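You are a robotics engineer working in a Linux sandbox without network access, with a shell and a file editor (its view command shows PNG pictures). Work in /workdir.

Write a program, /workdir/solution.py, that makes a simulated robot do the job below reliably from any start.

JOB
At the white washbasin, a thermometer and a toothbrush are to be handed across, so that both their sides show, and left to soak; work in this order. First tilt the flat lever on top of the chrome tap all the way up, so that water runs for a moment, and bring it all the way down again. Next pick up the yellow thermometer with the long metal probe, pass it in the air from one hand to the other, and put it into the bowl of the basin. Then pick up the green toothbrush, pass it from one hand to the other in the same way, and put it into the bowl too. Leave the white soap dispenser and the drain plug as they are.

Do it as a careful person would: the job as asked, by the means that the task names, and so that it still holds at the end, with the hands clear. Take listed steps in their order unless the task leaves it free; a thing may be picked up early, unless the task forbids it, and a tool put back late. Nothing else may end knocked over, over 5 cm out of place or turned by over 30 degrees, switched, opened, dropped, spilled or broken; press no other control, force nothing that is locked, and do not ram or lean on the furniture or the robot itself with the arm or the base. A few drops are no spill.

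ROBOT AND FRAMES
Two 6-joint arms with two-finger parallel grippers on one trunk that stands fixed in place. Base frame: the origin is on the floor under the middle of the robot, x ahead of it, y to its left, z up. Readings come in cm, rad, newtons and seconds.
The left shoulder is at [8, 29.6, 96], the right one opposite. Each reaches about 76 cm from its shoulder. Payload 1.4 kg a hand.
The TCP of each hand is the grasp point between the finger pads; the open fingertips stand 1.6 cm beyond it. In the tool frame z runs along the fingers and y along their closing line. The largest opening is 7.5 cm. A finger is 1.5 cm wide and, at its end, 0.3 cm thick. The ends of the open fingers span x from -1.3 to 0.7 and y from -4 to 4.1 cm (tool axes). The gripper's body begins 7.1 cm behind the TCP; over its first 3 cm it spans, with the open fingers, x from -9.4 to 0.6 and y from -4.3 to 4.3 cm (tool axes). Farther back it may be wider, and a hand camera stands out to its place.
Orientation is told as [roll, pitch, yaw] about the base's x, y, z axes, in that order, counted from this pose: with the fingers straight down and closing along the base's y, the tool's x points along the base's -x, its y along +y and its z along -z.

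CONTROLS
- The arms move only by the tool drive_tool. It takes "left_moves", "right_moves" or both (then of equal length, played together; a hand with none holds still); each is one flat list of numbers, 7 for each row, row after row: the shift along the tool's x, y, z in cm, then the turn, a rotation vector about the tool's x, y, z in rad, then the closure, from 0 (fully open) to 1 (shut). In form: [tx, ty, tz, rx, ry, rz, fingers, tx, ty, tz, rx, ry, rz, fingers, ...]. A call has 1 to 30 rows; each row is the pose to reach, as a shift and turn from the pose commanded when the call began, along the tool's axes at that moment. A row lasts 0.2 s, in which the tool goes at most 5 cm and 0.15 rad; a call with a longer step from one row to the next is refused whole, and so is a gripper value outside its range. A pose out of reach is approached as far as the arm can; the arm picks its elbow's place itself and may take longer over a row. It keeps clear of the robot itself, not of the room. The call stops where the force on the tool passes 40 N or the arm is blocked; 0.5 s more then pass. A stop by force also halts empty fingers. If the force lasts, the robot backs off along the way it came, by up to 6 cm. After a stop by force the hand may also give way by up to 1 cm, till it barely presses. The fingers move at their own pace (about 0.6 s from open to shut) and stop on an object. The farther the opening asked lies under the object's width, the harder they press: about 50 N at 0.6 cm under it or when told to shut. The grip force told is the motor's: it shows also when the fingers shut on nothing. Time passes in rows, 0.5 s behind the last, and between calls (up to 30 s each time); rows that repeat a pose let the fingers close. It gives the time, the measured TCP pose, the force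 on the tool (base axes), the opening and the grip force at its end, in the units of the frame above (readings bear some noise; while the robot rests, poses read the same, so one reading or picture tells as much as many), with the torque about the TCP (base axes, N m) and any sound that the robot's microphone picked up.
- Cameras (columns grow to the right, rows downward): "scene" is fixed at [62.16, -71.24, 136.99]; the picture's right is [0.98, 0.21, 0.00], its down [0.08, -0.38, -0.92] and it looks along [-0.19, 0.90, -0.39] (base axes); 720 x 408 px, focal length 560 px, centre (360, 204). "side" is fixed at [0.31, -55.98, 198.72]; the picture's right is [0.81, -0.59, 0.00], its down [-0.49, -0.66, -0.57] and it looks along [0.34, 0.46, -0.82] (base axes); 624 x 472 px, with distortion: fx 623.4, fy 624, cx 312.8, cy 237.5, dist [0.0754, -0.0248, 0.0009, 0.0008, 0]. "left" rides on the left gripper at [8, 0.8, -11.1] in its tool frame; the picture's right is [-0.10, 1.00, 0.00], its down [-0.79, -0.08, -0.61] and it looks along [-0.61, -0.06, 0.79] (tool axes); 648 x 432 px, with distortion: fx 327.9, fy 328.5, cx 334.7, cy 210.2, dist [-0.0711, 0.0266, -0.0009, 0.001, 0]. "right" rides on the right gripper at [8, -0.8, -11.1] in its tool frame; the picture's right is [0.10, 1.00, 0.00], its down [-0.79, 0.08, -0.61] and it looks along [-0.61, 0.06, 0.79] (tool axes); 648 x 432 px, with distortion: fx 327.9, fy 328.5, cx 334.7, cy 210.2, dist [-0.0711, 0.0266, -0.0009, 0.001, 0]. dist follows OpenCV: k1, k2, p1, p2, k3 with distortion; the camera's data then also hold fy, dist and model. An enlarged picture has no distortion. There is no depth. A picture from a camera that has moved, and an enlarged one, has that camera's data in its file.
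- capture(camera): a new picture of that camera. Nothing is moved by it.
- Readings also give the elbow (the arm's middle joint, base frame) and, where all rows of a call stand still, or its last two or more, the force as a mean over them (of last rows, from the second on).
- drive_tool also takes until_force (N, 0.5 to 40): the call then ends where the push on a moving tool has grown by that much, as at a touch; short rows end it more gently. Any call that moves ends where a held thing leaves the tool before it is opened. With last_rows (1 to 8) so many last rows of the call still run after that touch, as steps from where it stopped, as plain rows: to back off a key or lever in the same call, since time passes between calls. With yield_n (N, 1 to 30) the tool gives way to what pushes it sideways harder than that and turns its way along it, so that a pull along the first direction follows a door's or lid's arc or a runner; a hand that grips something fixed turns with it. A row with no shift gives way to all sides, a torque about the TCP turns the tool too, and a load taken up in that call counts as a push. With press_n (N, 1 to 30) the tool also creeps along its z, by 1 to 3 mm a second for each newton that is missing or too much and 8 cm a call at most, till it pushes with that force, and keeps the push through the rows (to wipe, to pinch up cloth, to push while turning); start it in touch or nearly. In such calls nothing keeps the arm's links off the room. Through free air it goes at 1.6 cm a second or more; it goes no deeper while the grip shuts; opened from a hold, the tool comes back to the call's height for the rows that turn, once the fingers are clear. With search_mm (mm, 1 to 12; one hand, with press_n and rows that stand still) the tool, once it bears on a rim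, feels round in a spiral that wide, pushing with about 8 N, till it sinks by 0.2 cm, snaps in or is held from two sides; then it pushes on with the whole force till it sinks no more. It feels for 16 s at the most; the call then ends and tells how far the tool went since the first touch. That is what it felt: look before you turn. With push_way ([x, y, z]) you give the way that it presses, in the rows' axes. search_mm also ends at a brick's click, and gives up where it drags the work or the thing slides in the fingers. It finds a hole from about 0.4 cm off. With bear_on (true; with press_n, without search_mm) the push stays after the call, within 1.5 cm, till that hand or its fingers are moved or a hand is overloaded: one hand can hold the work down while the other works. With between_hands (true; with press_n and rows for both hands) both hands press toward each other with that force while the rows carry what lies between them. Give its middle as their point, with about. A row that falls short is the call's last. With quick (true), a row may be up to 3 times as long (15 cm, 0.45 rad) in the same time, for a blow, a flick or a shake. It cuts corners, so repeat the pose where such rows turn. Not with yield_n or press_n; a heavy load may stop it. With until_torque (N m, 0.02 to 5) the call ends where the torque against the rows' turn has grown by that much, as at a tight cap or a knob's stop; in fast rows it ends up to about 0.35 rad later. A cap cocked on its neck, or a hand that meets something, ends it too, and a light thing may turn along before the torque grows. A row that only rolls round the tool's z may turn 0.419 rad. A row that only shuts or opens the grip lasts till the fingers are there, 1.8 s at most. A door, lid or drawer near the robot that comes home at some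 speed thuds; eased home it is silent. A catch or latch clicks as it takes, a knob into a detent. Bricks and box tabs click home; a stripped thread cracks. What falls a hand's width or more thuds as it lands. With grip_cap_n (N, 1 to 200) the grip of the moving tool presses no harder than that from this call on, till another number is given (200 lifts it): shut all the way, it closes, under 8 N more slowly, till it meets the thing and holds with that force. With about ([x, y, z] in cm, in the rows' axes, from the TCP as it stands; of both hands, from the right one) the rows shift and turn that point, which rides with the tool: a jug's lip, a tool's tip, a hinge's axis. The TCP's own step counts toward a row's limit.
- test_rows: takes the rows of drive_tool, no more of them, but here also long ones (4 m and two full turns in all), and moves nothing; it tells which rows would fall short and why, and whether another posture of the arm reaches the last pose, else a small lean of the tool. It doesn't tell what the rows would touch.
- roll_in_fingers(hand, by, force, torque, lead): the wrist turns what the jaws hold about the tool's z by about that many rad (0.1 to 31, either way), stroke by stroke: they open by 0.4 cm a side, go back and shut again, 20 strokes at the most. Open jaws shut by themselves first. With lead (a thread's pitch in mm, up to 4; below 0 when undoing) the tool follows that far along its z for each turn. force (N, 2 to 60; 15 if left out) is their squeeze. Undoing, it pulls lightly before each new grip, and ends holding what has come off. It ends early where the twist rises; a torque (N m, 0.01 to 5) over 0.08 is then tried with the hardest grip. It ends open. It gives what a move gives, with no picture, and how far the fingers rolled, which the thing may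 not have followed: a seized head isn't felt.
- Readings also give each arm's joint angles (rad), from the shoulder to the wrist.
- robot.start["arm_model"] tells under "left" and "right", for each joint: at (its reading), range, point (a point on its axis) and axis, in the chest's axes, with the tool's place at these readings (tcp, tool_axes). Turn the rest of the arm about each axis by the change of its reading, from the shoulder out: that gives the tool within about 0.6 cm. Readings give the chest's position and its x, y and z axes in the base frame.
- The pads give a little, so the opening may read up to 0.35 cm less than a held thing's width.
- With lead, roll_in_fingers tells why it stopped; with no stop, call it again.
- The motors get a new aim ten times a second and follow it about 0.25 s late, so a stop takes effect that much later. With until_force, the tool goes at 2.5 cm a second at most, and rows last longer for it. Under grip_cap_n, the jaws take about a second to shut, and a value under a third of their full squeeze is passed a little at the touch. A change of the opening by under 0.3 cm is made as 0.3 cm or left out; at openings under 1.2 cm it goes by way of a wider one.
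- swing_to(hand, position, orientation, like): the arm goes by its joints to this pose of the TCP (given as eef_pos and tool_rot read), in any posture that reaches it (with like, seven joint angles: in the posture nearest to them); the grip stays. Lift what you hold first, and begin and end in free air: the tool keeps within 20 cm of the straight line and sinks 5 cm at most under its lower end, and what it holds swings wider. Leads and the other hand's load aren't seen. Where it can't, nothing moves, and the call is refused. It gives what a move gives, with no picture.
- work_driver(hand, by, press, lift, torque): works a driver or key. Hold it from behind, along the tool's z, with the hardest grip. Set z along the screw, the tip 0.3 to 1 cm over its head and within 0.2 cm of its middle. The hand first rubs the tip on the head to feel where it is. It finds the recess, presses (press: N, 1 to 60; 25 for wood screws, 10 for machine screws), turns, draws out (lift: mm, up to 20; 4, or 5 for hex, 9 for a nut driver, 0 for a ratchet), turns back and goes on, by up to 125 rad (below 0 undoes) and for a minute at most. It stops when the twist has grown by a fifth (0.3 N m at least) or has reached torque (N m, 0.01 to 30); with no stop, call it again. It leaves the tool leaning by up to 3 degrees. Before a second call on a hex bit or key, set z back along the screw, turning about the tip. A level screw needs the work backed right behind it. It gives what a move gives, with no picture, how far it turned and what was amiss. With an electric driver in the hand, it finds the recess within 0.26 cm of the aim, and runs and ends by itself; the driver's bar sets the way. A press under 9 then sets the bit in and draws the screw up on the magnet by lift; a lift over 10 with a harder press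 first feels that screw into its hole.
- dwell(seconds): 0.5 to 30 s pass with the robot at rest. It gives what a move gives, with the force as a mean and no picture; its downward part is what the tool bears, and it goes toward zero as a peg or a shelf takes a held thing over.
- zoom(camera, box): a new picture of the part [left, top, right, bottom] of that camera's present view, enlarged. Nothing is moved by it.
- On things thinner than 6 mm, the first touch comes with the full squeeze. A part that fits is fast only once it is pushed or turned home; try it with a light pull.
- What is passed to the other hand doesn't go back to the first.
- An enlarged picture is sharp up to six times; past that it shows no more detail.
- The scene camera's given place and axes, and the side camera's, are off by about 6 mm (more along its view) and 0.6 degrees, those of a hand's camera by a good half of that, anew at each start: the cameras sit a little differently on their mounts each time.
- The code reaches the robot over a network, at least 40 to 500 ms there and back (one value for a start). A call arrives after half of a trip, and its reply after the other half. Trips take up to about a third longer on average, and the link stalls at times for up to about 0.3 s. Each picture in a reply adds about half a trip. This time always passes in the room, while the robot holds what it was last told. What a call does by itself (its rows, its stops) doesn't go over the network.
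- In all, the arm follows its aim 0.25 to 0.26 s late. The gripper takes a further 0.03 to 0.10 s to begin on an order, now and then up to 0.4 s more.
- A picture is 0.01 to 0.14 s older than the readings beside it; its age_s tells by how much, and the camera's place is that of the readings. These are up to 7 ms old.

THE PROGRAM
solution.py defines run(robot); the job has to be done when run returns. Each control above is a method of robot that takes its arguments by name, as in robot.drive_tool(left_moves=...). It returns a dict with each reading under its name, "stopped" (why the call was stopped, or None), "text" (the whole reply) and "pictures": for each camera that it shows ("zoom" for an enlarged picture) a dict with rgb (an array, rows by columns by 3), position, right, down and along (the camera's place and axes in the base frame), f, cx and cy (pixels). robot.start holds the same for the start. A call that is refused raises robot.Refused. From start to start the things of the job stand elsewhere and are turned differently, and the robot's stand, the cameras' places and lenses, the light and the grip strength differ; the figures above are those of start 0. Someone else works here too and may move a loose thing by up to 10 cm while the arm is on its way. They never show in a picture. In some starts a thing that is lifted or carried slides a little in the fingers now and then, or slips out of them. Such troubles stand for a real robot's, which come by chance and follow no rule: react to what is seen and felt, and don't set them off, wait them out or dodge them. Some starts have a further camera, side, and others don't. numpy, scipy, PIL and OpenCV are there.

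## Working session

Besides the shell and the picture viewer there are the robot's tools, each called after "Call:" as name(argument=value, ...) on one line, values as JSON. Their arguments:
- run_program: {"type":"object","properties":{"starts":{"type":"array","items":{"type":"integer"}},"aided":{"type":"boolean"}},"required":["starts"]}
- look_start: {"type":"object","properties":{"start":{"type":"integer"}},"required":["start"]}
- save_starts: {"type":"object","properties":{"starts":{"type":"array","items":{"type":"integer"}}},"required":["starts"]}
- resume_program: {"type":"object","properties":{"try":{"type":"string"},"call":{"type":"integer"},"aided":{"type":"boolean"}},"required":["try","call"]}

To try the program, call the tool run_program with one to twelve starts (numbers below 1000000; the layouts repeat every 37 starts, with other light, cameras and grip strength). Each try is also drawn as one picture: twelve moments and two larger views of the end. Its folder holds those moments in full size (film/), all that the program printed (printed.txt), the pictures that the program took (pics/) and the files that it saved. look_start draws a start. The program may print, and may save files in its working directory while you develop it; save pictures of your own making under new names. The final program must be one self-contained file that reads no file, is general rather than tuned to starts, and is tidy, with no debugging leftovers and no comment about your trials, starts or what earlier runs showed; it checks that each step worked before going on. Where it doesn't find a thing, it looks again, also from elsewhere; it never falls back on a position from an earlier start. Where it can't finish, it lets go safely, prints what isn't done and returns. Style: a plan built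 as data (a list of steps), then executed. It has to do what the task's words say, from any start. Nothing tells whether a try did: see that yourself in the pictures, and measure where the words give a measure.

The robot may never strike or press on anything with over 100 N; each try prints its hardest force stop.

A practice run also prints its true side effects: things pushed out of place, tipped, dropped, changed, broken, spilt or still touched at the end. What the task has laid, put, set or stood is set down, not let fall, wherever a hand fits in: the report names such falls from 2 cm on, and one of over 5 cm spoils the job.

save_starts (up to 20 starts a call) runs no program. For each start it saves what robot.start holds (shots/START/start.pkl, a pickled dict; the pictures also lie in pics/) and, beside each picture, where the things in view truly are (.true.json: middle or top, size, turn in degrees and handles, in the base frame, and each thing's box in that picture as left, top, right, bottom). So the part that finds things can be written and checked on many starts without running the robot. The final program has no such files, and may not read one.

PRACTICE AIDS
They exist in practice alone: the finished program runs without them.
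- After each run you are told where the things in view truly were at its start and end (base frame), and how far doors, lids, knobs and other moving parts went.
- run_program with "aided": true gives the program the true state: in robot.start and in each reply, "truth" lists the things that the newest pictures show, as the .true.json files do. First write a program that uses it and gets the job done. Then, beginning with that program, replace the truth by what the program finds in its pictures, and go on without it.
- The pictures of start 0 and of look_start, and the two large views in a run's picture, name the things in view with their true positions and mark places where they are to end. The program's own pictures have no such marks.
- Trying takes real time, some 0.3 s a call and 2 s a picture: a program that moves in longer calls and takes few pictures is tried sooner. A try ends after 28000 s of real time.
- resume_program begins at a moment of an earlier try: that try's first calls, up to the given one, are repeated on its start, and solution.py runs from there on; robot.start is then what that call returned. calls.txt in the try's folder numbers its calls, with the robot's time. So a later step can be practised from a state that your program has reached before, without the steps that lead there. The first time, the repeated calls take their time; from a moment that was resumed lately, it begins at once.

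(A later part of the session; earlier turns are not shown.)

Call:
run_program(starts=[1,5,12,18,23,30], aided=true)

```text
start 1: the program ran to its end; ended at 51 s after 34 calls; force stops 0; side effects: none; picture: runs/005_start1/film.png
truly, at the start (base frame, cm): basin tap lever middle [65.4, 1.8, 100.6], turned to -0.0 degrees (shut 0.0, open 28.0); bath thermometer middle [58.4, 13.8, 86.3], turned 129.0 degrees; washbasin middle [55.2, -8.9, 79.8], turned 45.0 degrees; toothbrush middle [53.2, 9.7, 86.6], turned 135.0 degrees; toilet roll middle [38.9, 28.3, 67.7], turned 45.0 degrees; washstand upper drawer middle [46.8, -17.2, 67.9], slid to 0.0 (shut 0.0, open 26.0); flush plate small button middle [31.8, 43.7, 103.8], slid to -0.0 (shut 0.0, open 0.3); pop-up plug middle [55.5, -11.0, 77.7], slid to 0.0 (shut 0.0, open 1.4); bath thermometer button middle [63.5, 7.6, 87.3], slid to -0.0 (shut 0.0, open 0.3); flush plate large button middle [24.9, 50.5, 103.8], slid to -0.0 (shut 0.0, open 0.3); basin tap collar middle [66.6, 3.0, 98.9], turned to -0.0 degrees (shut -45.0, open 45.0)
truly, at the end (base frame, cm): basin tap lever middle [65.4, 1.8, 100.6], turned to -0.0 degrees (shut 0.0, open 28.0); bath thermometer middle [58.4, 13.8, 86.3], turned 129.0 degrees; washbasin middle [55.2, -8.9, 79.8], turned 45.0 degrees; toothbrush middle [53.2, 9.7, 86.6], turned 135.0 degrees; pop-up plug middle [55.5, -11.0, 77.7], slid to 0.0 (shut 0.0, open 1.4); washstand upper drawer middle [46.8, -17.2, 67.9], slid to 0.0 (shut 0.0, open 26.0); bath thermometer button middle [63.5, 7.6, 87.3], slid to -0.0 (shut 0.0, open 0.3); basin tap collar middle [66.6, 3.0, 98.9], turned to -0.0 degrees (shut -45.0, open 45.0); toilet roll middle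 [38.9, 28.3, 67.7], turned 45.0 degrees; flush plate small button middle [31.8, 43.7, 103.8], slid to -0.0 (shut 0.0, open 0.3); hand soap dispenser middle [85.5, -13.2, 92.9], turned 45.0 degrees
truly, parts that move: basin tap lever turns from 0 (shut) to 28 (open) degrees: -0 at the start, -0 to -0 on the way, -0 at the end; washstand upper drawer slides from 0 (shut) to 260 (open) mm: 0 at the start, 0 to 0 on the way, 0 at the end; flush plate small button slides from 0 (shut) to 3 (open) mm: -0 at the start, -0 to -0 on the way, -0 at the end; pop-up plug slides from 0 (shut) to 14 (open) mm: 0 at the start, 0 to 0 on the way, 0 at the end; bath thermometer button slides from 0 (shut) to 3 (open) mm: -0 at the start, -0 to -0 on the way, -0 at the end; flush plate large button slides from 0 (shut) to 3 (open) mm: -0 at the start, -0 to -0 on the way, -0 at the end; basin tap collar turns from -45 (shut) to 45 (open) degrees: -0 at the start, -0 to -0 on the way, -0 at the end; white hand soap dispenser pump slides from 0 (shut) to 14 (open) mm: -0 at the start, -0 to -0 on the way, -0 at the end
0.01 -0.58] [ 0.63  0.8  -0.06] F [ 4.53 -0.71 -0.3 ] w 7.49 q [ 0.37  0.23  2.06 -0.42  1.17 -1.68]
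move right t 12.0 at [-12.77  -0.01 102.42] err [-0.27 -0.01 -0.08] [0.23 0.4  0.1 ] F [-4.24  0.57  0.3 ] w 2.4 q [ 0.4   0.35  1.96 -0.44  1.2  -1.68]
move right t 13.4 at [-12.45  -0.15 105.04] err [ 0.05 -0.15 -0.96] [0.29 0.69 0.11] F [ 1.34 -1.63 -3.2 ] w 2.4 q [ 0.4   0.32  1.88 -0.33  1.2  -1.68]
move right t 15.3 at [-23.81   0.06 103.83] err [ 0.19  0.06 -0.17] [ 0.17  0.29 -0.18] F [ 4.53 -2.12  0.6 ] w 7.46 q [ 0.27 -0.04  2.34 -0.43  1.07 -1.72]
UNREACHABLE move [-26.  -6. 104.] 4.994669893158385 [ 0.05  0.86  0.41  1.54  0.95 -0.53]
move right t 19.2 at [-25.29  -6.48 103.95] err [-0.1   0.21 -0.22] [ 0.36  0.96 -0.03] F [ 3.89 -2.9   2.1 ] w 7.46 q [ 0.06  0.87  0.39  1.52  0.96 -0.53]
move left t 21.8 at [-7.85 36.16 94.92] err [ 0.15  0.16 -0.08] [0.68 0.17 0.51] F [-0.14 -1.41  0.9 ] w 7.49 q [ 0.28  0.03  1.91  0.95  1.52 -0.51]
move left t 23.9 at [-3.85 22.44 98.16] err [0.15 0.44 0.16] [ 0.21 -0.13  0.25] F [ 1.41 -2.69  0.5 ] w 7.49 q [ 0.34  0.3   1.52  0.78  1.49 -0.47]
move left t 25.9 at [-1.18 19.85 93.63] err [-0.18 -0.15  0.63] [-0.57 -0.06  0.07] F [-0.07 -0.92  2.1 ] w 4.1 q [ 0.33  0.39  1.61  0.52  1.53 -0.52]
move left t 27.6 at [-0.81 11.97 93.61] err [ 0.19 -0.03  0.61] [-0.94 -0.4  -0.04] F [-4.38 10.18 -2.6 ] w 4.1 q [ 0.38  0.64  1.26  0.56  1.54 -0.48]
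move left t 29.4 at [-4.   14.01 91.33] err [-0.    0.01 -0.67] [ 0.91  0.09 -0.04] F [-3.82  6.08 -1.8 ] w 4.1 q [ 0.35  0.64  1.3   0.65  1.33 -0.37]
move left t 31.3 at [-11.81  17.64  97.78] err [ 0.19 -0.36 -0.22] [-0.08  0.15 -0.06] F [ 0.28  0.71 -0.9 ] w 4.1 q [ 0.49  0.42  1.36  0.85  1.42 -0.26]
move right t 35.0 at [-30.    -3.09  96.45] err [ 0.07 -0.02 -0.55] [ 0.66  0.48 -0.11] F [ 3.82 -4.38 -3.6 ] w 7.46 q [-0.18  0.66  2.08 -1.14  0.17  1.56]
move left t 38.7 at [-22.75   3.87  97.61] err [ 0.25 -0.13  0.61] [-0.38 -0.46  0.29] F [ 0.78 -3.61  0.6 ] w 4.1 q [ 0.59  0.69  1.95 -1.08  1.21  1.57]
move left t 43.1 at [-14.2   22.1   98.18] err [-0.2   0.1  -0.82] [ 0.56  0.75 -0.33] F [-0.85 -1.27 -2.3 ] w 4.1 q [ 0.51  0.16  1.71  0.69  1.4  -0.23]
move right t 48.0 at [-24.02   1.92  93.98] err [-0.02 -0.08 -0.02] [ 0.14 -0.06 -0.38] F [-10.82   4.6   -3.6 ] w 7.46 q [ 0.36  0.7   1.02  1.18  1.46 -0.1 ]
move right t 51.1 at [-21.97   5.96  86.24] err [ 0.03 -0.04  0.24] [ 0.29 -0.38  0.13] F [ 1.27 -1.7   0.6 ] w 7.46 q [0.47 0.69 1.35 0.89 1.75 1.05]

start 5: the program ran to its end; ended at 47 s after 34 calls; force stops 0; side effects: none; picture: runs/005_start5/film.png
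truly, at the start (base frame, cm): basin tap lever middle [65.4, 1.8, 100.6], turned to -0.0 degrees (shut 0.0, open 28.0); bath thermometer middle [60.1, 11.2, 86.3], turned -37.0 degrees; washbasin middle [55.2, -8.9, 79.8], turned 45.0 degrees; toothbrush middle [53.9, 9.0, 86.6], turned 135.0 degrees; bath thermometer button middle [53.7, 16.1, 87.3], slid to -0.0 (shut 0.0, open 0.3); toilet roll middle [38.9, 28.3, 67.7], turned 45.0 degrees; washstand upper drawer middle [46.8, -17.2, 67.9], slid to 0.0 (shut 0.0, open 26.0); flush plate small button middle [31.8, 43.7, 103.8], slid to -0.0 (shut 0.0, open 0.3); pop-up plug middle [55.5, -11.0, 77.7], slid to 0.0 (shut 0.0, open 1.4); flush plate large button middle [24.9, 50.5, 103.8], slid to -0.0 (shut 0.0, open 0.3); basin tap collar middle [66.6, 3.0, 98.9], turned to -0.0 degrees (shut -45.0, open 45.0)
truly, at the end (base frame, cm): basin tap lever middle [65.4, 1.8, 100.6], turned to -0.0 degrees (shut 0.0, open 28.0); bath thermometer middle [60.1, 11.2, 86.3], turned -37.0 degrees; washbasin middle [55.2, -8.9, 79.8], turned 45.0 degrees; toothbrush middle [53.9, 9.0, 86.6], turned 135.0 degrees; pop-up plug middle [55.5, -11.0, 77.7], slid to 0.0 (shut 0.0, open 1.4); washstand upper drawer middle [46.8, -17.2, 67.9], slid to 0.0 (shut 0.0, open 26.0); basin tap collar middle [66.6, 3.0, 98.9], turned to -0.0 degrees (shut -45.0, open 45.0); toilet roll middle [38.9, 28.3, 67.7], turned 45.0 degrees; hand soap dispenser middle [86.2, -14.0, 92.9], turned 45.0 degrees; white hand soap dispenser pump middle [87.1, -14.8, 102.7], slid to -0.0 (shut 0.0, open 1.4); washstand lower drawer middle [48.6, -15.4, 41.9], slid to 0.0 (shut 0.0, open 34.0)
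truly, parts that move: basin tap lever turns from 0 (shut) to 28 (open) degrees: -0 at the start, -0 to -0 on the way, -0 at the end; bath thermometer button slides from 0 (shut) to 3 (open) mm: -0 at the start, -0 to -0 on the way, -0 at the end; washstand upper drawer slides from 0 (shut) to 260 (open) mm: 0 at the start, 0 to 0 on the way, 0 at the end; flush plate small button slides from 0 (shut) to 3 (open) mm: -0 at the start, -0 to -0 on the way, -0 at the end; pop-up plug slides from 0 (shut) to 14 (open) mm: 0 at the start, 0 to 0 on the way, 0 at the end; flush plate large button slides from 0 (shut) to 3 (open) mm: -0 at the start, -0 to -0 on the way, -0 at the end; basin tap collar turns from -45 (shut) to 45 (open) degrees: -0 at the start, -0 to -0 on the way, -0 at the end; white hand soap dispenser pump slides from 0 (shut) to 14 (open) mm: -0 at the start, -0 to -0 on the way, -0 at the end
0.57] [ 0.52  0.92 -0.18] F [ 3.75 -1.34  1.3 ] w 7.49 q [ 0.37  0.23  2.05 -0.41  1.18 -1.68]
move right t 10.9 at [-12.95   0.01 102.39] err [-0.45  0.01 -0.11] [-0.11  0.29 -0.13] F [-4.31  0.78 -0.1 ] w 2.46 q [ 0.4   0.34  1.96 -0.45  1.2  -1.68]
move right t 12.2 at [-12.5   -0.1  104.93] err [-0.   -0.1  -1.07] [ 0.    0.69 -0.13] F [-0.28 -0.85 -2.8 ] w 2.46 q [ 0.4   0.31  1.88 -0.34  1.2  -1.68]
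move right t 13.8 at [-23.86   0.08 103.68] err [ 0.14  0.08 -0.32] [ 0.4   0.63 -0.35] F [ 6.93 -2.69 -0.3 ] w 7.49 q [ 0.27 -0.04  2.34 -0.42  1.08 -1.72]
UNREACHABLE move [-26.  -6. 104.] 5.0025522940617835 [ 0.05  0.86  0.41  1.54  0.95 -0.53]
move right t 17.7 at [-25.11  -6.71 104.55] err [ 0.09 -0.03  0.38] [-0.96 -0.37  0.1 ] F [-4.81  4.95 -2.  ] w 7.49 q [ 0.06  0.85  0.4   1.5   0.96 -0.53]
move left t 20.0 at [-7.88 36.1  94.98] err [ 0.12  0.1  -0.02] [ 0.55 -0.33  0.3 ] F [ 0.71 -0.28  0.7 ] w 7.49 q [ 0.28  0.02  1.91  0.94  1.53 -0.5 ]
move left t 21.8 at [-4.1  22.53 98.22] err [-0.1   0.53  0.22] [ 0.57 -0.57  0.19] F [-2.69  6.79 -3.  ] w 7.49 q [ 0.34  0.3   1.52  0.78  1.51 -0.47]
move left t 23.6 at [-1.25 19.74 93.82] err [-0.25 -0.26  0.82] [-0.59  0.15 -0.16] F [ 0.21 -0.21  1.6 ] w 4.1 q [ 0.33  0.4   1.6   0.53  1.52 -0.52]
move left t 25.2 at [-1.   11.99 93.53] err [-0.   -0.01  0.53] [-0.55  0.11 -0.14] F [-1.34  4.31 -0.3 ] w 4.1 q [ 0.38  0.65  1.25  0.58  1.54 -0.47]
move left t 26.5 at [-4.04 13.97 91.31] err [-0.04 -0.03 -0.69] [ 0.51 -0.24 -0.21] F [-0.92  0.49 -1.5 ] w 4.1 q [ 0.35  0.63  1.32  0.63  1.33 -0.37]
move left t 28.1 at [-11.87  17.76  97.42] err [ 0.13 -0.24 -0.58] [-0.08  0.2  -0.61] F [ 2.55 -2.4  -0.3 ] w 4.1 q [ 0.49  0.41  1.39  0.84  1.42 -0.26]
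move right t 31.8 at [-29.8   -3.13  96.4 ] err [ 0.27 -0.06 -0.6 ] [ 0.38  0.41 -0.39] F [ 3.46 -4.45 -4.2 ] w 7.49 q [-0.18  0.67  2.08 -1.15  0.17  1.56]
move left t 35.4 at [-22.7    3.85  97.6 ] err [ 0.3  -0.15  0.6 ] [-0.55 -0.43  0.52] F [ 1.77 -4.6  -0.8 ] w 4.1 q [ 0.59  0.7   1.95 -1.09  1.22  1.57]
move left t 39.3 at [-14.25  22.01  98.33] err [-0.25  0.01 -0.67] [ 0.56  0.57 -0.2 ] F [-1.2  2.9 -3.5] w 4.1 q [ 0.51  0.16  1.7   0.7   1.41 -0.23]
move right t 44.0 at [-24.01   1.82  94.29] err [-0.01 -0.18  0.29] [-0.25 -0.54 -0.49] F [ 1.56 -0.   -0.5 ] w 7.49 q [ 0.36  0.69  1.03  1.17  1.47 -0.1 ]
move right t 46.7 at [-22.16   5.85  85.73] err [-0.16 -0.15 -0.27] [0.29 0.24 0.2 ] F [ 8.13 -2.9   1.1 ] w 7.49 q [0.47 0.69 1.36 0.88 1.75 1.04]

start 12: the program ran to its end; ended at 55 s after 34 calls; force stops 0; side effects: none; picture: runs/005_start12/film.png
truly, at the start (base frame, cm): basin tap lever middle [68.9, -1.8, 100.6], turned to -0.0 degrees (shut 0.0, open 28.0); bath thermometer middle [64.8, 7.5, 86.3], turned -22.0 degrees; washbasin middle [58.8, -12.4, 79.8], turned 45.0 degrees; toothbrush middle [56.7, 6.3, 86.6], turned 135.0 degrees; toilet roll middle [42.4, 24.7, 67.7], turned 45.0 degrees; bath thermometer button middle [57.4, 10.5, 87.3], slid to -0.0 (shut 0.0, open 0.3); flush plate small button middle [35.3, 40.1, 103.8], slid to -0.0 (shut 0.0, open 0.3); washstand upper drawer middle [50.3, -20.8, 67.9], slid to 0.0 (shut 0.0, open 26.0); pop-up plug middle [59.0, -14.5, 77.7], slid to 0.0 (shut 0.0, open 1.4); flush plate large button middle [28.5, 47.0, 103.8], slid to -0.0 (shut 0.0, open 0.3); basin tap collar middle [70.1, -0.6, 98.9], turned to -0.0 degrees (shut -45.0, open 45.0)
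truly, at the end (base frame, cm): basin tap lever middle [68.9, -1.8, 100.6], turned to -0.0 degrees (shut 0.0, open 28.0); bath thermometer middle [64.8, 7.5, 86.3], turned -22.0 degrees; washbasin middle [58.8, -12.4, 79.8], turned 45.0 degrees; toothbrush middle [56.7, 6.3, 86.6], turned 135.0 degrees; pop-up plug middle [59.0, -14.5, 77.7], slid to 0.0 (shut 0.0, open 1.4); bath thermometer button middle [57.4, 10.5, 87.3], slid to -0.0 (shut 0.0, open 0.3); washstand upper drawer middle [50.3, -20.8, 67.9], slid to 0.0 (shut 0.0, open 26.0); basin tap collar middle [70.1, -0.6, 98.9], turned to -0.0 degrees (shut -45.0, open 45.0); toilet roll middle [42.4, 24.7, 67.7], turned 45.0 degrees; hand soap dispenser middle [89.0, -16.6, 92.9], turned 45.0 degrees; white hand soap dispenser pump middle [89.8, -17.1, 102.7], slid to -0.0 (shut 0.0, open 1.4); washstand lower drawer middle [52.1, -19.0, 41.9], slid to 0.0 (shut 0.0, open 34.0)
truly, parts that move: basin tap lever turns from 0 (shut) to 28 (open) degrees: -0 at the start, -0 to -0 on the way, -0 at the end; bath thermometer button slides from 0 (shut) to 3 (open) mm: -0 at the start, -0 to -0 on the way, -0 at the end; flush plate small button slides from 0 (shut) to 3 (open) mm: -0 at the start, -0 to -0 on the way, -0 at the end; washstand upper drawer slides from 0 (shut) to 260 (open) mm: 0 at the start, 0 to 0 on the way, 0 at the end; pop-up plug slides from 0 (shut) to 14 (open) mm: 0 at the start, 0 to 0 on the way, 0 at the end; flush plate large button slides from 0 (shut) to 3 (open) mm: -0 at the start, -0 to -0 on the way, -0 at the end; basin tap collar turns from -45 (shut) to 45 (open) degrees: -0 at the start, -0 to -0 on the way, -0 at the end; white hand soap dispenser pump slides from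 0 (shut) to 14 (open) mm: -0 at the start, -0 to -0 on the way, -0 at the end
[ 0.28 -0.02 -0.6 ] [ 0.58  0.57 -0.41] F [ 5.52 -2.26  0.3 ] w 7.5 q [ 0.26  0.31  1.95 -0.38  1.07 -1.71]
move right t 12.6 at [-12.65   0.04 102.78] err [-0.15  0.04  0.28] [-0.17 -0.23  0.22] F [-4.53  1.7   0.6 ] w 2.44 q [ 0.29  0.41  1.85 -0.4   1.09 -1.71]
move right t 14.3 at [-12.32  -0.12 104.78] err [ 0.18 -0.12 -1.22] [0.4  0.98 0.34] F [ 0.28 -0.28 -3.2 ] w 2.44 q [ 0.29  0.4   1.76 -0.27  1.09 -1.71]
move right t 16.4 at [-23.73  -0.03 103.58] err [ 0.27 -0.03 -0.42] [ 0.63  0.4  -0.3 ] F [ 5.87 -3.32  0.  ] w 7.5 q [ 0.13  0.07  2.23 -0.4   0.95 -1.76]
UNREACHABLE move [-26.  -6. 104.] 3.1689940729898485 [-0.02  1.    0.19  1.54  0.93 -0.6 ]
move right t 20.6 at [-25.    -6.72 103.57] err [0.07 0.12 0.34] [-0.7  -0.17  0.37] F [-0.42  0.42  0.2 ] w 7.5 q [-0.02  0.94  0.29  1.45  0.94 -0.6 ]
move left t 23.4 at [-8.   36.08 94.78] err [ 0.    0.08 -0.22] [0.62 0.17 0.28] F [ 1.48 -3.46  0.8 ] w 7.5 q [ 0.35  0.2   1.72  0.96  1.54 -0.43]
move left t 25.8 at [-3.97 22.45 98.12] err [0.03 0.45 0.12] [ 0.49 -0.16  0.31] F [-4.38 10.04 -4.  ] w 7.5 q [ 0.39  0.5   1.25  0.85  1.52 -0.43]
move left t 28.1 at [-1.22 19.91 93.75] err [-0.22 -0.09  0.75] [-0.49  0.08 -0.02] F [ 0.57 -0.85  2.1 ] w 4.09 q [ 0.37  0.57  1.34  0.61  1.55 -0.48]
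move left t 30.0 at [-0.66 12.06 93.83] err [0.34 0.06 0.83] [-0.76 -0.39  0.04] F [-3.04  7.28 -1.3 ] w 4.09 q [ 0.42  0.89  0.82  0.76  1.56 -0.45]
move left t 31.9 at [-3.93 13.69 91.34] err [ 0.07 -0.31 -0.66] [ 0.28 -0.57 -0.21] F [  3.61 -10.25   1.4 ] w 4.09 q [ 0.39  0.87  0.92  0.78  1.36 -0.34]
move left t 34.0 at [-11.84  17.91  97.12] err [ 0.16 -0.09 -0.88] [ 0.38  0.25 -0.46] F [ 4.24 -8.34  1.2 ] w 4.09 q [ 0.52  0.64  1.06  0.95  1.44 -0.23]
move right t 37.8 at [-29.79  -3.12  96.5 ] err [ 0.28 -0.05 -0.5 ] [ 0.36  0.59 -0.22] F [ 3.39 -4.1  -3.3 ] w 7.5 q [-0.25  0.76  1.86 -0.98  0.11  1.52]
move left t 41.6 at [-22.76   3.85  97.72] err [ 0.24 -0.15  0.72] [-0.27 -0.48  0.17] F [-0.35 -0.21  1.6 ] w 4.09 q [ 0.62  0.83  1.68 -0.94  1.23  1.56]
move left t 46.4 at [-14.23  21.93  98.19] err [-0.23 -0.07 -0.81] [0.56 0.33 0.08] F [-0.35 -0.35 -3.  ] w 4.09 q [ 0.55  0.35  1.47  0.73  1.43 -0.19]
move right t 51.2 at [-24.27   1.97  93.92] err [-0.27 -0.03 -0.08] [ 0.35 -0.13 -0.32] F [ 0.71 -0.71  0.2 ] w 7.5 q [ 0.26  0.83  0.81  1.28  1.44 -0.2 ]
move right t 54.5 at [-22.18   6.03  85.41] err [-0.18  0.03 -0.59] [0.44 0.72 0.37] F [ 0.92 -2.19 -1.2 ] w 7.5 q [0.37 0.77 1.24 0.92 1.73 0.94]

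start 18: the program ran to its end; ended at 46 s after 34 calls; force stops 0; side effects: none; picture: runs/005_start18/film.png
truly, at the start (base frame, cm): basin tap lever middle [65.4, 1.8, 100.6], turned to -0.0 degrees (shut 0.0, open 28.0); bath thermometer middle [57.7, 13.0, 86.3], turned 135.0 degrees; washbasin middle [55.2, -8.9, 79.8], turned 45.0 degrees; toothbrush middle [59.0, 6.5, 86.6], turned -48.0 degrees; toilet roll middle [38.9, 28.3, 67.7], turned 45.0 degrees; washstand upper drawer middle [46.8, -17.2, 67.9], slid to 0.0 (shut 0.0, open 26.0); flush plate small button middle [31.8, 43.7, 103.8], slid to -0.0 (shut 0.0, open 0.3); pop-up plug middle [55.5, -11.0, 77.7], slid to 0.0 (shut 0.0, open 1.4); bath thermometer button middle [63.4, 7.4, 87.3], slid to -0.0 (shut 0.0, open 0.3); flush plate large button middle [24.9, 50.5, 103.8], slid to -0.0 (shut 0.0, open 0.3); basin tap collar middle [66.6, 3.0, 98.9], turned to -0.0 degrees (shut -45.0, open 45.0)
truly, at the end (base frame, cm): basin tap lever middle [65.4, 1.8, 100.6], turned to -0.0 degrees (shut 0.0, open 28.0); bath thermometer middle [57.7, 13.0, 86.3], turned 135.0 degrees; washbasin middle [55.2, -8.9, 79.8], turned 45.0 degrees; toothbrush middle [59.0, 6.5, 86.6], turned -48.0 degrees; pop-up plug middle [55.5, -11.0, 77.7], slid to 0.0 (shut 0.0, open 1.4); washstand upper drawer middle [46.8, -17.2, 67.9], slid to 0.0 (shut 0.0, open 26.0); bath thermometer button middle [63.4, 7.4, 87.3], slid to -0.0 (shut 0.0, open 0.3); basin tap collar middle [66.6, 3.0, 98.9], turned to -0.0 degrees (shut -45.0, open 45.0); toilet roll middle [38.9, 28.3, 67.7], turned 45.0 degrees; flush plate small button middle [31.8, 43.7, 103.8], slid to -0.0 (shut 0.0, open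 0.3); hand soap dispenser middle [86.4, -14.3, 92.9], turned 45.0 degrees; white hand soap dispenser pump middle [87.3, -15.0, 102.7], slid to -0.0 (shut 0.0, open 1.4)
truly, parts that move: basin tap lever turns from 0 (shut) to 28 (open) degrees: -0 at the start, -0 to -0 on the way, -0 at the end; washstand upper drawer slides from 0 (shut) to 260 (open) mm: 0 at the start, 0 to 0 on the way, 0 at the end; flush plate small button slides from 0 (shut) to 3 (open) mm: -0 at the start, -0 to -0 on the way, -0 at the end; pop-up plug slides from 0 (shut) to 14 (open) mm: 0 at the start, 0 to 0 on the way, 0 at the end; bath thermometer button slides from 0 (shut) to 3 (open) mm: -0 at the start, -0 to -0 on the way, -0 at the end; flush plate large button slides from 0 (shut) to 3 (open) mm: -0 at the start, -0 to -0 on the way, -0 at the end; basin tap collar turns from -45 (shut) to 45 (open) degrees: -0 at the start, -0 to -0 on the way, -0 at the end; white hand soap dispenser pump slides from 0 (shut) to 14 (open) mm: -0 at the start, -0 to -0 on the way, -0 at the end
err [ 0.18  0.05 -0.62] [ 0.69  0.92 -0.18] F [ 5.59 -2.76  1.1 ] w 7.51 q [ 0.37  0.23  2.05 -0.41  1.18 -1.68]
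move right t 10.7 at [-12.94   0.06 102.28] err [-0.44  0.06 -0.22] [0.06 0.52 0.1 ] F [-4.67  1.56 -0.3 ] w 2.4 q [ 0.4   0.34  1.96 -0.45  1.2  -1.68]
move right t 11.8 at [-12.55  -0.06 104.96] err [-0.05 -0.06 -1.04] [0.17 0.8  0.1 ] F [ 0.78 -1.2  -2.2 ] w 2.4 q [ 0.4   0.31  1.88 -0.33  1.2  -1.68]
move right t 13.3 at [-23.84  -0.06 103.5 ] err [ 0.16 -0.06 -0.5 ] [ 0.4   0.63 -0.3 ] F [ 4.88 -2.19  1.2 ] w 7.48 q [ 0.27 -0.03  2.34 -0.43  1.07 -1.72]
UNREACHABLE move [-26.  -6. 104.] 5.004835519834588 [ 0.05  0.86  0.41  1.54  0.95 -0.53]
move right t 17.4 at [-25.26  -6.65 104.21] err [-0.08  0.05  0.03] [-0.39  0.26  0.17] F [-4.24  4.81 -3.3 ] w 7.48 q [ 0.06  0.86  0.4   1.51  0.96 -0.53]
move left t 19.5 at [-7.84 36.   94.99] err [ 0.16 -0.   -0.01] [0.22 0.07 0.65] F [ 2.69 -4.53  1.7 ] w 7.51 q [ 0.28  0.03  1.91  0.94  1.52 -0.5 ]
move left t 21.2 at [-3.82 22.57 97.99] err [ 0.18  0.57 -0.01] [ 0.12 -0.47  0.16] F [-0.99  2.97 -0.7 ] w 7.51 q [ 0.33  0.3   1.54  0.76  1.5  -0.48]
move left t 22.9 at [-1.2  19.99 93.59] err [-0.2  -0.01  0.59] [-0.72  0.07  0.01] F [ 0.35 -0.49  2.5 ] w 4.1 q [ 0.32  0.39  1.62  0.51  1.52 -0.52]
move left t 24.2 at [-0.85 12.05 93.56] err [0.15 0.05 0.56] [-0.48 -0.44 -0.36] F [-3.46  9.55 -1.7 ] w 4.1 q [ 0.38  0.65  1.25  0.58  1.54 -0.48]
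move left t 25.6 at [-4.02 13.82 91.47] err [-0.02 -0.18 -0.53] [ 0.51 -0.43 -0.14] F [ 4.81 -8.49  0.4 ] w 4.1 q [ 0.35  0.64  1.3   0.64  1.33 -0.37]
move left t 27.1 at [-11.59  17.73  97.84] err [ 0.41 -0.27 -0.16] [-0.37  0.15 -0.12] F [ 2.97 -7.78  1.3 ] w 4.1 q [ 0.49  0.41  1.37  0.85  1.42 -0.26]
move right t 30.7 at [-29.87  -3.17  96.5 ] err [ 0.2 -0.1 -0.5] [ 0.32  0.39 -0.16] F [ 1.7 -0.  -0.3] w 7.48 q [-0.18  0.66  2.08 -1.14  0.17  1.55]
move left t 34.3 at [-22.52   3.92  97.75] err [ 0.48 -0.08  0.75] [-0.49 -0.44  0.69] F [ 0.14 -0.28  2.8 ] w 4.1 q [ 0.59  0.69  1.96 -1.08  1.22  1.56]
move left t 38.1 at [-14.28  21.96  98.35] err [-0.28 -0.04 -0.65] [0.62 0.66 0.02] F [ 0.28 -3.68 -0.6 ] w 4.1 q [ 0.51  0.17  1.7   0.7   1.41 -0.22]
move right t 42.8 at [-23.99   2.    93.99] err [ 0.01  0.   -0.01] [ 0.21 -0.38 -0.16] F [-6.86  2.62 -3.5 ] w 7.48 q [ 0.36  0.7   1.03  1.17  1.46 -0.1 ]
move right t 45.6 at [-21.95   5.9   86.31] err [ 0.05 -0.1   0.31] [ 0.12 -0.41  0.13] F [-1.91 -0.64  0.2 ] w 7.48 q [0.47 0.69 1.35 0.89 1.75 1.05]

start 23: the program ran to its end; ended at 51 s after 34 calls; force stops 0; side effects: none; picture: runs/005_start23/film.png
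truly, at the start (base frame, cm): basin tap lever middle [65.4, 1.8, 100.6], turned to -0.0 degrees (shut 0.0, open 28.0); bath thermometer middle [56.0, 12.0, 86.4], turned -48.0 degrees; washbasin middle [55.2, -8.9, 79.8], turned 45.0 degrees; toothbrush middle [42.2, 16.1, 86.5], turned 50.0 degrees; bath thermometer button middle [50.7, 18.0, 87.3], slid to -0.0 (shut 0.0, open 0.3); toilet roll middle [38.9, 28.3, 67.7], turned 45.0 degrees; washstand upper drawer middle [46.8, -17.2, 67.9], slid to 0.0 (shut 0.0, open 26.0); flush plate small button middle [31.8, 43.7, 103.8], slid to -0.0 (shut 0.0, open 0.3); pop-up plug middle [55.5, -11.0, 77.7], slid to 0.0 (shut 0.0, open 1.4); flush plate large button middle [24.9, 50.5, 103.8], slid to -0.0 (shut 0.0, open 0.3); basin tap collar middle [66.6, 3.0, 98.9], turned to -0.0 degrees (shut -45.0, open 45.0)
truly, at the end (base frame, cm): basin tap lever middle [65.4, 1.8, 100.6], turned to -0.0 degrees (shut 0.0, open 28.0); bath thermometer middle [56.0, 12.0, 86.4], turned -48.0 degrees; washbasin middle [55.2, -8.9, 79.8], turned 45.0 degrees; toothbrush middle [42.2, 16.1, 86.5], turned 50.0 degrees; pop-up plug middle [55.5, -11.0, 77.7], slid to 0.0 (shut 0.0, open 1.4); bath thermometer button middle [50.7, 18.0, 87.3], slid to -0.0 (shut 0.0, open 0.3); basin tap collar middle [66.6, 3.0, 98.9], turned to -0.0 degrees (shut -45.0, open 45.0); hand soap dispenser middle [80.1, -7.7, 92.9], turned 45.0 degrees; toilet roll middle [38.9, 28.3, 67.7], turned 45.0 degrees; flush plate small button middle [31.8, 43.7, 103.8], slid to -0.0 (shut 0.0, open 0.3); white hand soap dispenser pump middle [80.9, -8.1, 102.7], slid to -0.0 (shut 0.0, open 1.4); flush plate large button middle [24.9, 50.5, 103.8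], slid to -0.0 (shut 0.0, open 0.3)
truly, parts that move: basin tap lever turns from 0 (shut) to 28 (open) degrees: -0 at the start, -0 to -0 on the way, -0 at the end; bath thermometer button slides from 0 (shut) to 3 (open) mm: -0 at the start, -0 to -0 on the way, -0 at the end; washstand upper drawer slides from 0 (shut) to 260 (open) mm: 0 at the start, 0 to 0 on the way, 0 at the end; flush plate small button slides from 0 (shut) to 3 (open) mm: -0 at the start, -0 to -0 on the way, -0 at the end; pop-up plug slides from 0 (shut) to 14 (open) mm: 0 at the start, 0 to 0 on the way, 0 at the end; flush plate large button slides from 0 (shut) to 3 (open) mm: -0 at the start, -0 to -0 on the way, -0 at the end; basin tap collar turns from -45 (shut) to 45 (open) degrees: -0 at the start, -0 to -0 on the way, -0 at the end; white hand soap dispenser pump slides from 0 (shut) to 14 (open) mm: -0 at the start, -0 to -0 on the way, -0 at the end
r [ 0.13  0.01 -0.55] [ 0.4   0.8  -0.18] F [ 5.94 -2.12 -0.2 ] w 7.49 q [ 0.37  0.23  2.06 -0.41  1.18 -1.68]
move right t 11.8 at [-12.71   0.19 102.4 ] err [-0.21  0.19 -0.1 ] [0.11 0.29 0.1 ] F [-3.61  1.06  0.  ] w 2.43 q [ 0.41  0.35  1.96 -0.45  1.2  -1.68]
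move right t 13.3 at [-12.39   0.03 104.91] err [ 0.11  0.03 -1.09] [0.23 0.69 0.1 ] F [-1.34 -0.07 -4.7 ] w 2.43 q [ 0.41  0.32  1.88 -0.33  1.2  -1.68]
move right t 15.1 at [-23.74   0.04 103.53] err [ 0.26  0.04 -0.47] [ 0.63  0.63 -0.29] F [ 6.29 -2.9  -0.2 ] w 7.49 q [ 0.27 -0.03  2.34 -0.43  1.08 -1.71]
UNREACHABLE move [-26.  -6. 104.] 4.999848164233453 [ 0.05  0.86  0.41  1.54  0.95 -0.53]
move right t 19.2 at [-24.12  -7.66 104.81] err [ 1.09 -0.99  0.65] [-3.48 -2.98  0.03] F [-0.64  1.91 -3.5 ] w 7.49 q [ 0.06  0.84  0.43  1.43  0.96 -0.53]
move left t 21.7 at [-7.86 36.14 94.89] err [ 0.14  0.14 -0.11] [0.56 0.18 0.8 ] F [ 2.76 -4.6   2.6 ] w 7.49 q [ 0.28  0.03  1.91  0.94  1.52 -0.5 ]
move left t 23.7 at [-3.88 22.48 98.07] err [0.12 0.48 0.07] [ 0.39 -0.05  0.25] F [-2.55  6.65 -2.  ] w 7.49 q [ 0.34  0.31  1.52  0.78  1.49 -0.47]
move left t 25.7 at [-1.2  19.88 93.49] err [-0.2  -0.12  0.49] [-0.56  0.39  0.04] F [-1.56  1.27  0.4 ] w 4.1 q [ 0.32  0.4   1.61  0.52  1.52 -0.52]
move left t 27.3 at [-0.83 12.06 93.54] err [0.17 0.06 0.54] [-0.44 -0.25 -0.2 ] F [ 0.21  4.31 -0.2 ] w 4.1 q [ 0.38  0.65  1.25  0.58  1.54 -0.48]
move left t 28.9 at [-3.88 13.81 91.45] err [ 0.12 -0.19 -0.55] [ 0.62 -0.52 -0.25] F [ 3.11 -5.8  -0.5 ] w 4.1 q [ 0.35  0.64  1.3   0.65  1.33 -0.38]
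move left t 30.7 at [-11.93  17.95  97.47] err [ 0.07 -0.05 -0.53] [ 0.38  0.25 -0.01] F [ 2.47 -4.45  0.6 ] w 4.1 q [ 0.49  0.41  1.38  0.85  1.42 -0.26]
move right t 34.5 at [-29.88  -3.13  96.71] err [ 0.19 -0.06 -0.29] [ 0.2   0.52 -0.28] F [ 3.96 -4.95 -3.6 ] w 7.49 q [-0.18  0.65  2.08 -1.11  0.17  1.54]
move left t 38.4 at [-22.64   3.93  97.53] err [ 0.36 -0.07  0.53] [-0.62 -0.48  0.57] F [ 0.35 -0.35  4.  ] w 4.1 q [ 0.59  0.7   1.96 -1.09  1.22  1.56]
move left t 42.7 at [-14.18  21.97  98.39] err [-0.18 -0.03 -0.61] [0.62 0.66 0.02] F [ 0.57 -1.98 -2.8 ] w 4.1 q [ 0.51  0.17  1.7   0.7   1.41 -0.22]
move right t 47.5 at [-24.15   1.8   94.39] err [-0.15 -0.2   0.39] [ 0.17 -0.67 -0.38] F [ 2.12 -1.84  0.8 ] w 7.49 q [ 0.36  0.69  1.02  1.18  1.46 -0.11]
move right t 50.5 at [-21.96   5.91  85.81] err [ 0.04 -0.09 -0.19] [0.43 0.15 0.29] F [ 6.86 -1.91  1.1 ] w 7.49 q [0.47 0.7  1.35 0.89 1.75 1.04]

start 30: the program ran to its end; ended at 59 s after 34 calls; force stops 0; side effects: none; picture: runs/005_start30/film.png
truly, at the start (base frame, cm): basin tap lever middle [65.4, 1.8, 100.6], turned to -0.0 degrees (shut 0.0, open 28.0); bath thermometer middle [56.0, 18.1, 86.3], turned 126.0 degrees; washbasin middle [55.2, -8.9, 79.8], turned 45.0 degrees; toothbrush middle [49.3, 15.0, 86.6], turned -53.0 degrees; toilet roll middle [38.9, 28.3, 67.7], turned 45.0 degrees; bath thermometer button middle [60.8, 11.7, 87.3], slid to -0.0 (shut 0.0, open 0.3); washstand upper drawer middle [46.8, -17.2, 67.9], slid to 0.0 (shut 0.0, open 26.0); flush plate small button middle [31.8, 43.7, 103.8], slid to -0.0 (shut 0.0, open 0.3); pop-up plug middle [55.5, -11.0, 77.7], slid to 0.0 (shut 0.0, open 1.4); flush plate large button middle [24.9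, 50.5, 103.8], slid to -0.0 (shut 0.0, open 0.3); basin tap collar middle [66.6, 3.0, 98.9], turned to -0.0 degrees (shut -45.0, open 45.0)
truly, at the end (base frame, cm): basin tap lever middle [65.4, 1.8, 100.6], turned to -0.0 degrees (shut 0.0, open 28.0); bath thermometer middle [56.0, 18.1, 86.3], turned 126.0 degrees; washbasin middle [55.2, -8.9, 79.8], turned 45.0 degrees; toothbrush middle [49.3, 15.0, 86.6], turned -53.0 degrees; pop-up plug middle [55.5, -11.0, 77.7], slid to 0.0 (shut 0.0, open 1.4); washstand upper drawer middle [46.8, -17.2, 67.9], slid to 0.0 (shut 0.0, open 26.0); bath thermometer button middle [60.8, 11.7, 87.3], slid to -0.0 (shut 0.0, open 0.3); basin tap collar middle [66.6, 3.0, 98.9], turned to -0.0 degrees (shut -45.0, open 45.0); flush plate small button middle [31.8, 43.7, 103.8], slid to -0.0 (shut 0.0, open 0.3); toilet roll middle [38.9, 28.3, 67.7], turned 45.0 degrees; hand soap dispenser middle [84.8, -12.5, 92.9], turned 45.0 degrees; white hand soap dispenser pump middle [85.7, -13.0, 102.7], slid to -0.0 (shut 0.0, open 1.4); washstand lower drawer middle [48.6, -15.4, 41.9], slid to 0.0 (shut 0.0, open 34.0)
truly, parts that move: basin tap lever turns from 0 (shut) to 28 (open) degrees: -0 at the start, -0 to -0 on the way, -0 at the end; bath thermometer button slides from 0 (shut) to 3 (open) mm: -0 at the start, -0 to -0 on the way, -0 at the end; washstand upper drawer slides from 0 (shut) to 260 (open) mm: 0 at the start, 0 to 0 on the way, 0 at the end; flush plate small button slides from 0 (shut) to 3 (open) mm: -0 at the start, -0 to -0 on the way, -0 at the end; pop-up plug slides from 0 (shut) to 14 (open) mm: 0 at the start, 0 to 0 on the way, 0 at the end; flush plate large button slides from 0 (shut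) to 3 (open) mm: -0 at the start, -0 to -0 on the way, -0 at the end; basin tap collar turns from -45 (shut) to 45 (open) degrees: -0 at the start, -0 to -0 on the way, -0 at the end; white hand soap dispenser pump slides from 0 (shut) to 14 (open) mm: -0 at the start, -0 to -0 on the way, -0 at the end
0.11 -0.72] [ 0.4   0.8  -0.29] F [ 4.74 -1.06  0.1 ] w 7.52 q [ 0.38  0.23  2.06 -0.42  1.18 -1.68]
move right t 13.7 at [-12.74   0.06 102.65] err [-0.24  0.06  0.15] [ 0.   -0.    0.22] F [-2.05  0.35  0.8 ] w 2.4 q [ 0.4   0.35  1.96 -0.45  1.2  -1.68]
move right t 15.6 at [-12.49  -0.05 104.86] err [ 0.01 -0.05 -1.14] [0.4  0.8  0.22] F [-0.71  0.14 -3.  ] w 2.4 q [ 0.4   0.32  1.88 -0.33  1.2  -1.68]
move right t 17.9 at [-23.74   0.06 103.65] err [ 0.26  0.06 -0.35] [ 0.63  0.69 -0.18] F [ 4.67 -1.41  0.7 ] w 7.48 q [ 0.27 -0.03  2.33 -0.42  1.07 -1.71]
UNREACHABLE move [-26.  -6. 104.] 4.990091104115976 [ 0.05  0.86  0.41  1.54  0.95 -0.53]
move right t 22.3 at [-25.12  -6.64 104.1 ] err [ 0.09  0.03 -0.06] [-0.55 -0.08  0.14] F [ 5.09 -4.95  3.  ] w 7.48 q [ 0.06  0.84  0.45  1.48  0.96 -0.53]
move left t 25.3 at [-7.81 35.99 94.96] err [ 0.19 -0.01 -0.04] [ 0.45 -0.04  0.68] F [ 1.7 -2.4  0.5] w 7.52 q [ 0.28  0.03  1.9   0.94  1.53 -0.5 ]
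move left t 27.8 at [-3.88 22.56 97.88] err [ 0.12  0.56 -0.12] [ 0.5  -0.11  0.22] F [-2.33  7.42 -2.8 ] w 7.52 q [ 0.34  0.3   1.53  0.77  1.5  -0.47]
move left t 30.3 at [-1.31 19.85 93.49] err [-0.31 -0.15  0.49] [-0.27  0.34 -0.19] F [-1.06  0.64  1.5 ] w 4.08 q [ 0.33  0.4   1.61  0.52  1.52 -0.52]
move left t 32.4 at [-0.95 12.15 93.23] err [0.05 0.15 0.23] [-0.35 -0.07 -0.21] F [-3.25  9.05 -2.1 ] w 4.08 q [ 0.38  0.65  1.26  0.57  1.54 -0.48]
move left t 34.4 at [-3.95 13.78 91.37] err [ 0.05 -0.22 -0.63] [ 0.51 -0.33 -0.26] F [ 1.13 -4.67 -0.9 ] w 4.08 q [ 0.35  0.64  1.3   0.64  1.33 -0.37]
move left t 36.8 at [-11.86  17.8   97.5 ] err [ 0.14 -0.2  -0.5 ] [ 0.32  0.45 -0.06] F [ 3.04 -4.31 -0.8 ] w 4.08 q [ 0.49  0.42  1.37  0.85  1.42 -0.26]
move right t 40.7 at [-29.85  -3.08  96.91] err [ 0.22 -0.01 -0.09] [ 0.05 -0.11  0.01] F [0.64 1.63 2.  ] w 7.48 q [-0.18  0.66  2.07 -1.17  0.17  1.58]
move left t 44.6 at [-22.71   3.92  97.63] err [ 0.29 -0.08  0.63] [-0.49 -0.44  0.29] F [ 0.49 -0.64  3.3 ] w 4.08 q [ 0.59  0.69  1.96 -1.09  1.21  1.57]
move left t 49.7 at [-14.21  22.06  98.3 ] err [-0.21  0.06 -0.7 ] [ 0.73  0.66 -0.03] F [-1.27  1.84 -3.8 ] w 4.08 q [ 0.51  0.16  1.7   0.7   1.41 -0.23]
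move right t 54.7 at [-24.03   1.92  94.23] err [-0.03 -0.08  0.23] [ 0.22 -0.69 -0.14] F [ 2.4  -1.27  0.8 ] w 7.48 q [ 0.36  0.69  1.03  1.17  1.46 -0.11]
move right t 58.1 at [-22.09   5.87  85.87] err [-0.09 -0.13 -0.13] [0.43 0.15 0.29] F [ 1.06 -1.48  0.3 ] w 7.48 q [0.47 0.7  1.35 0.89 1.75 1.04]
```

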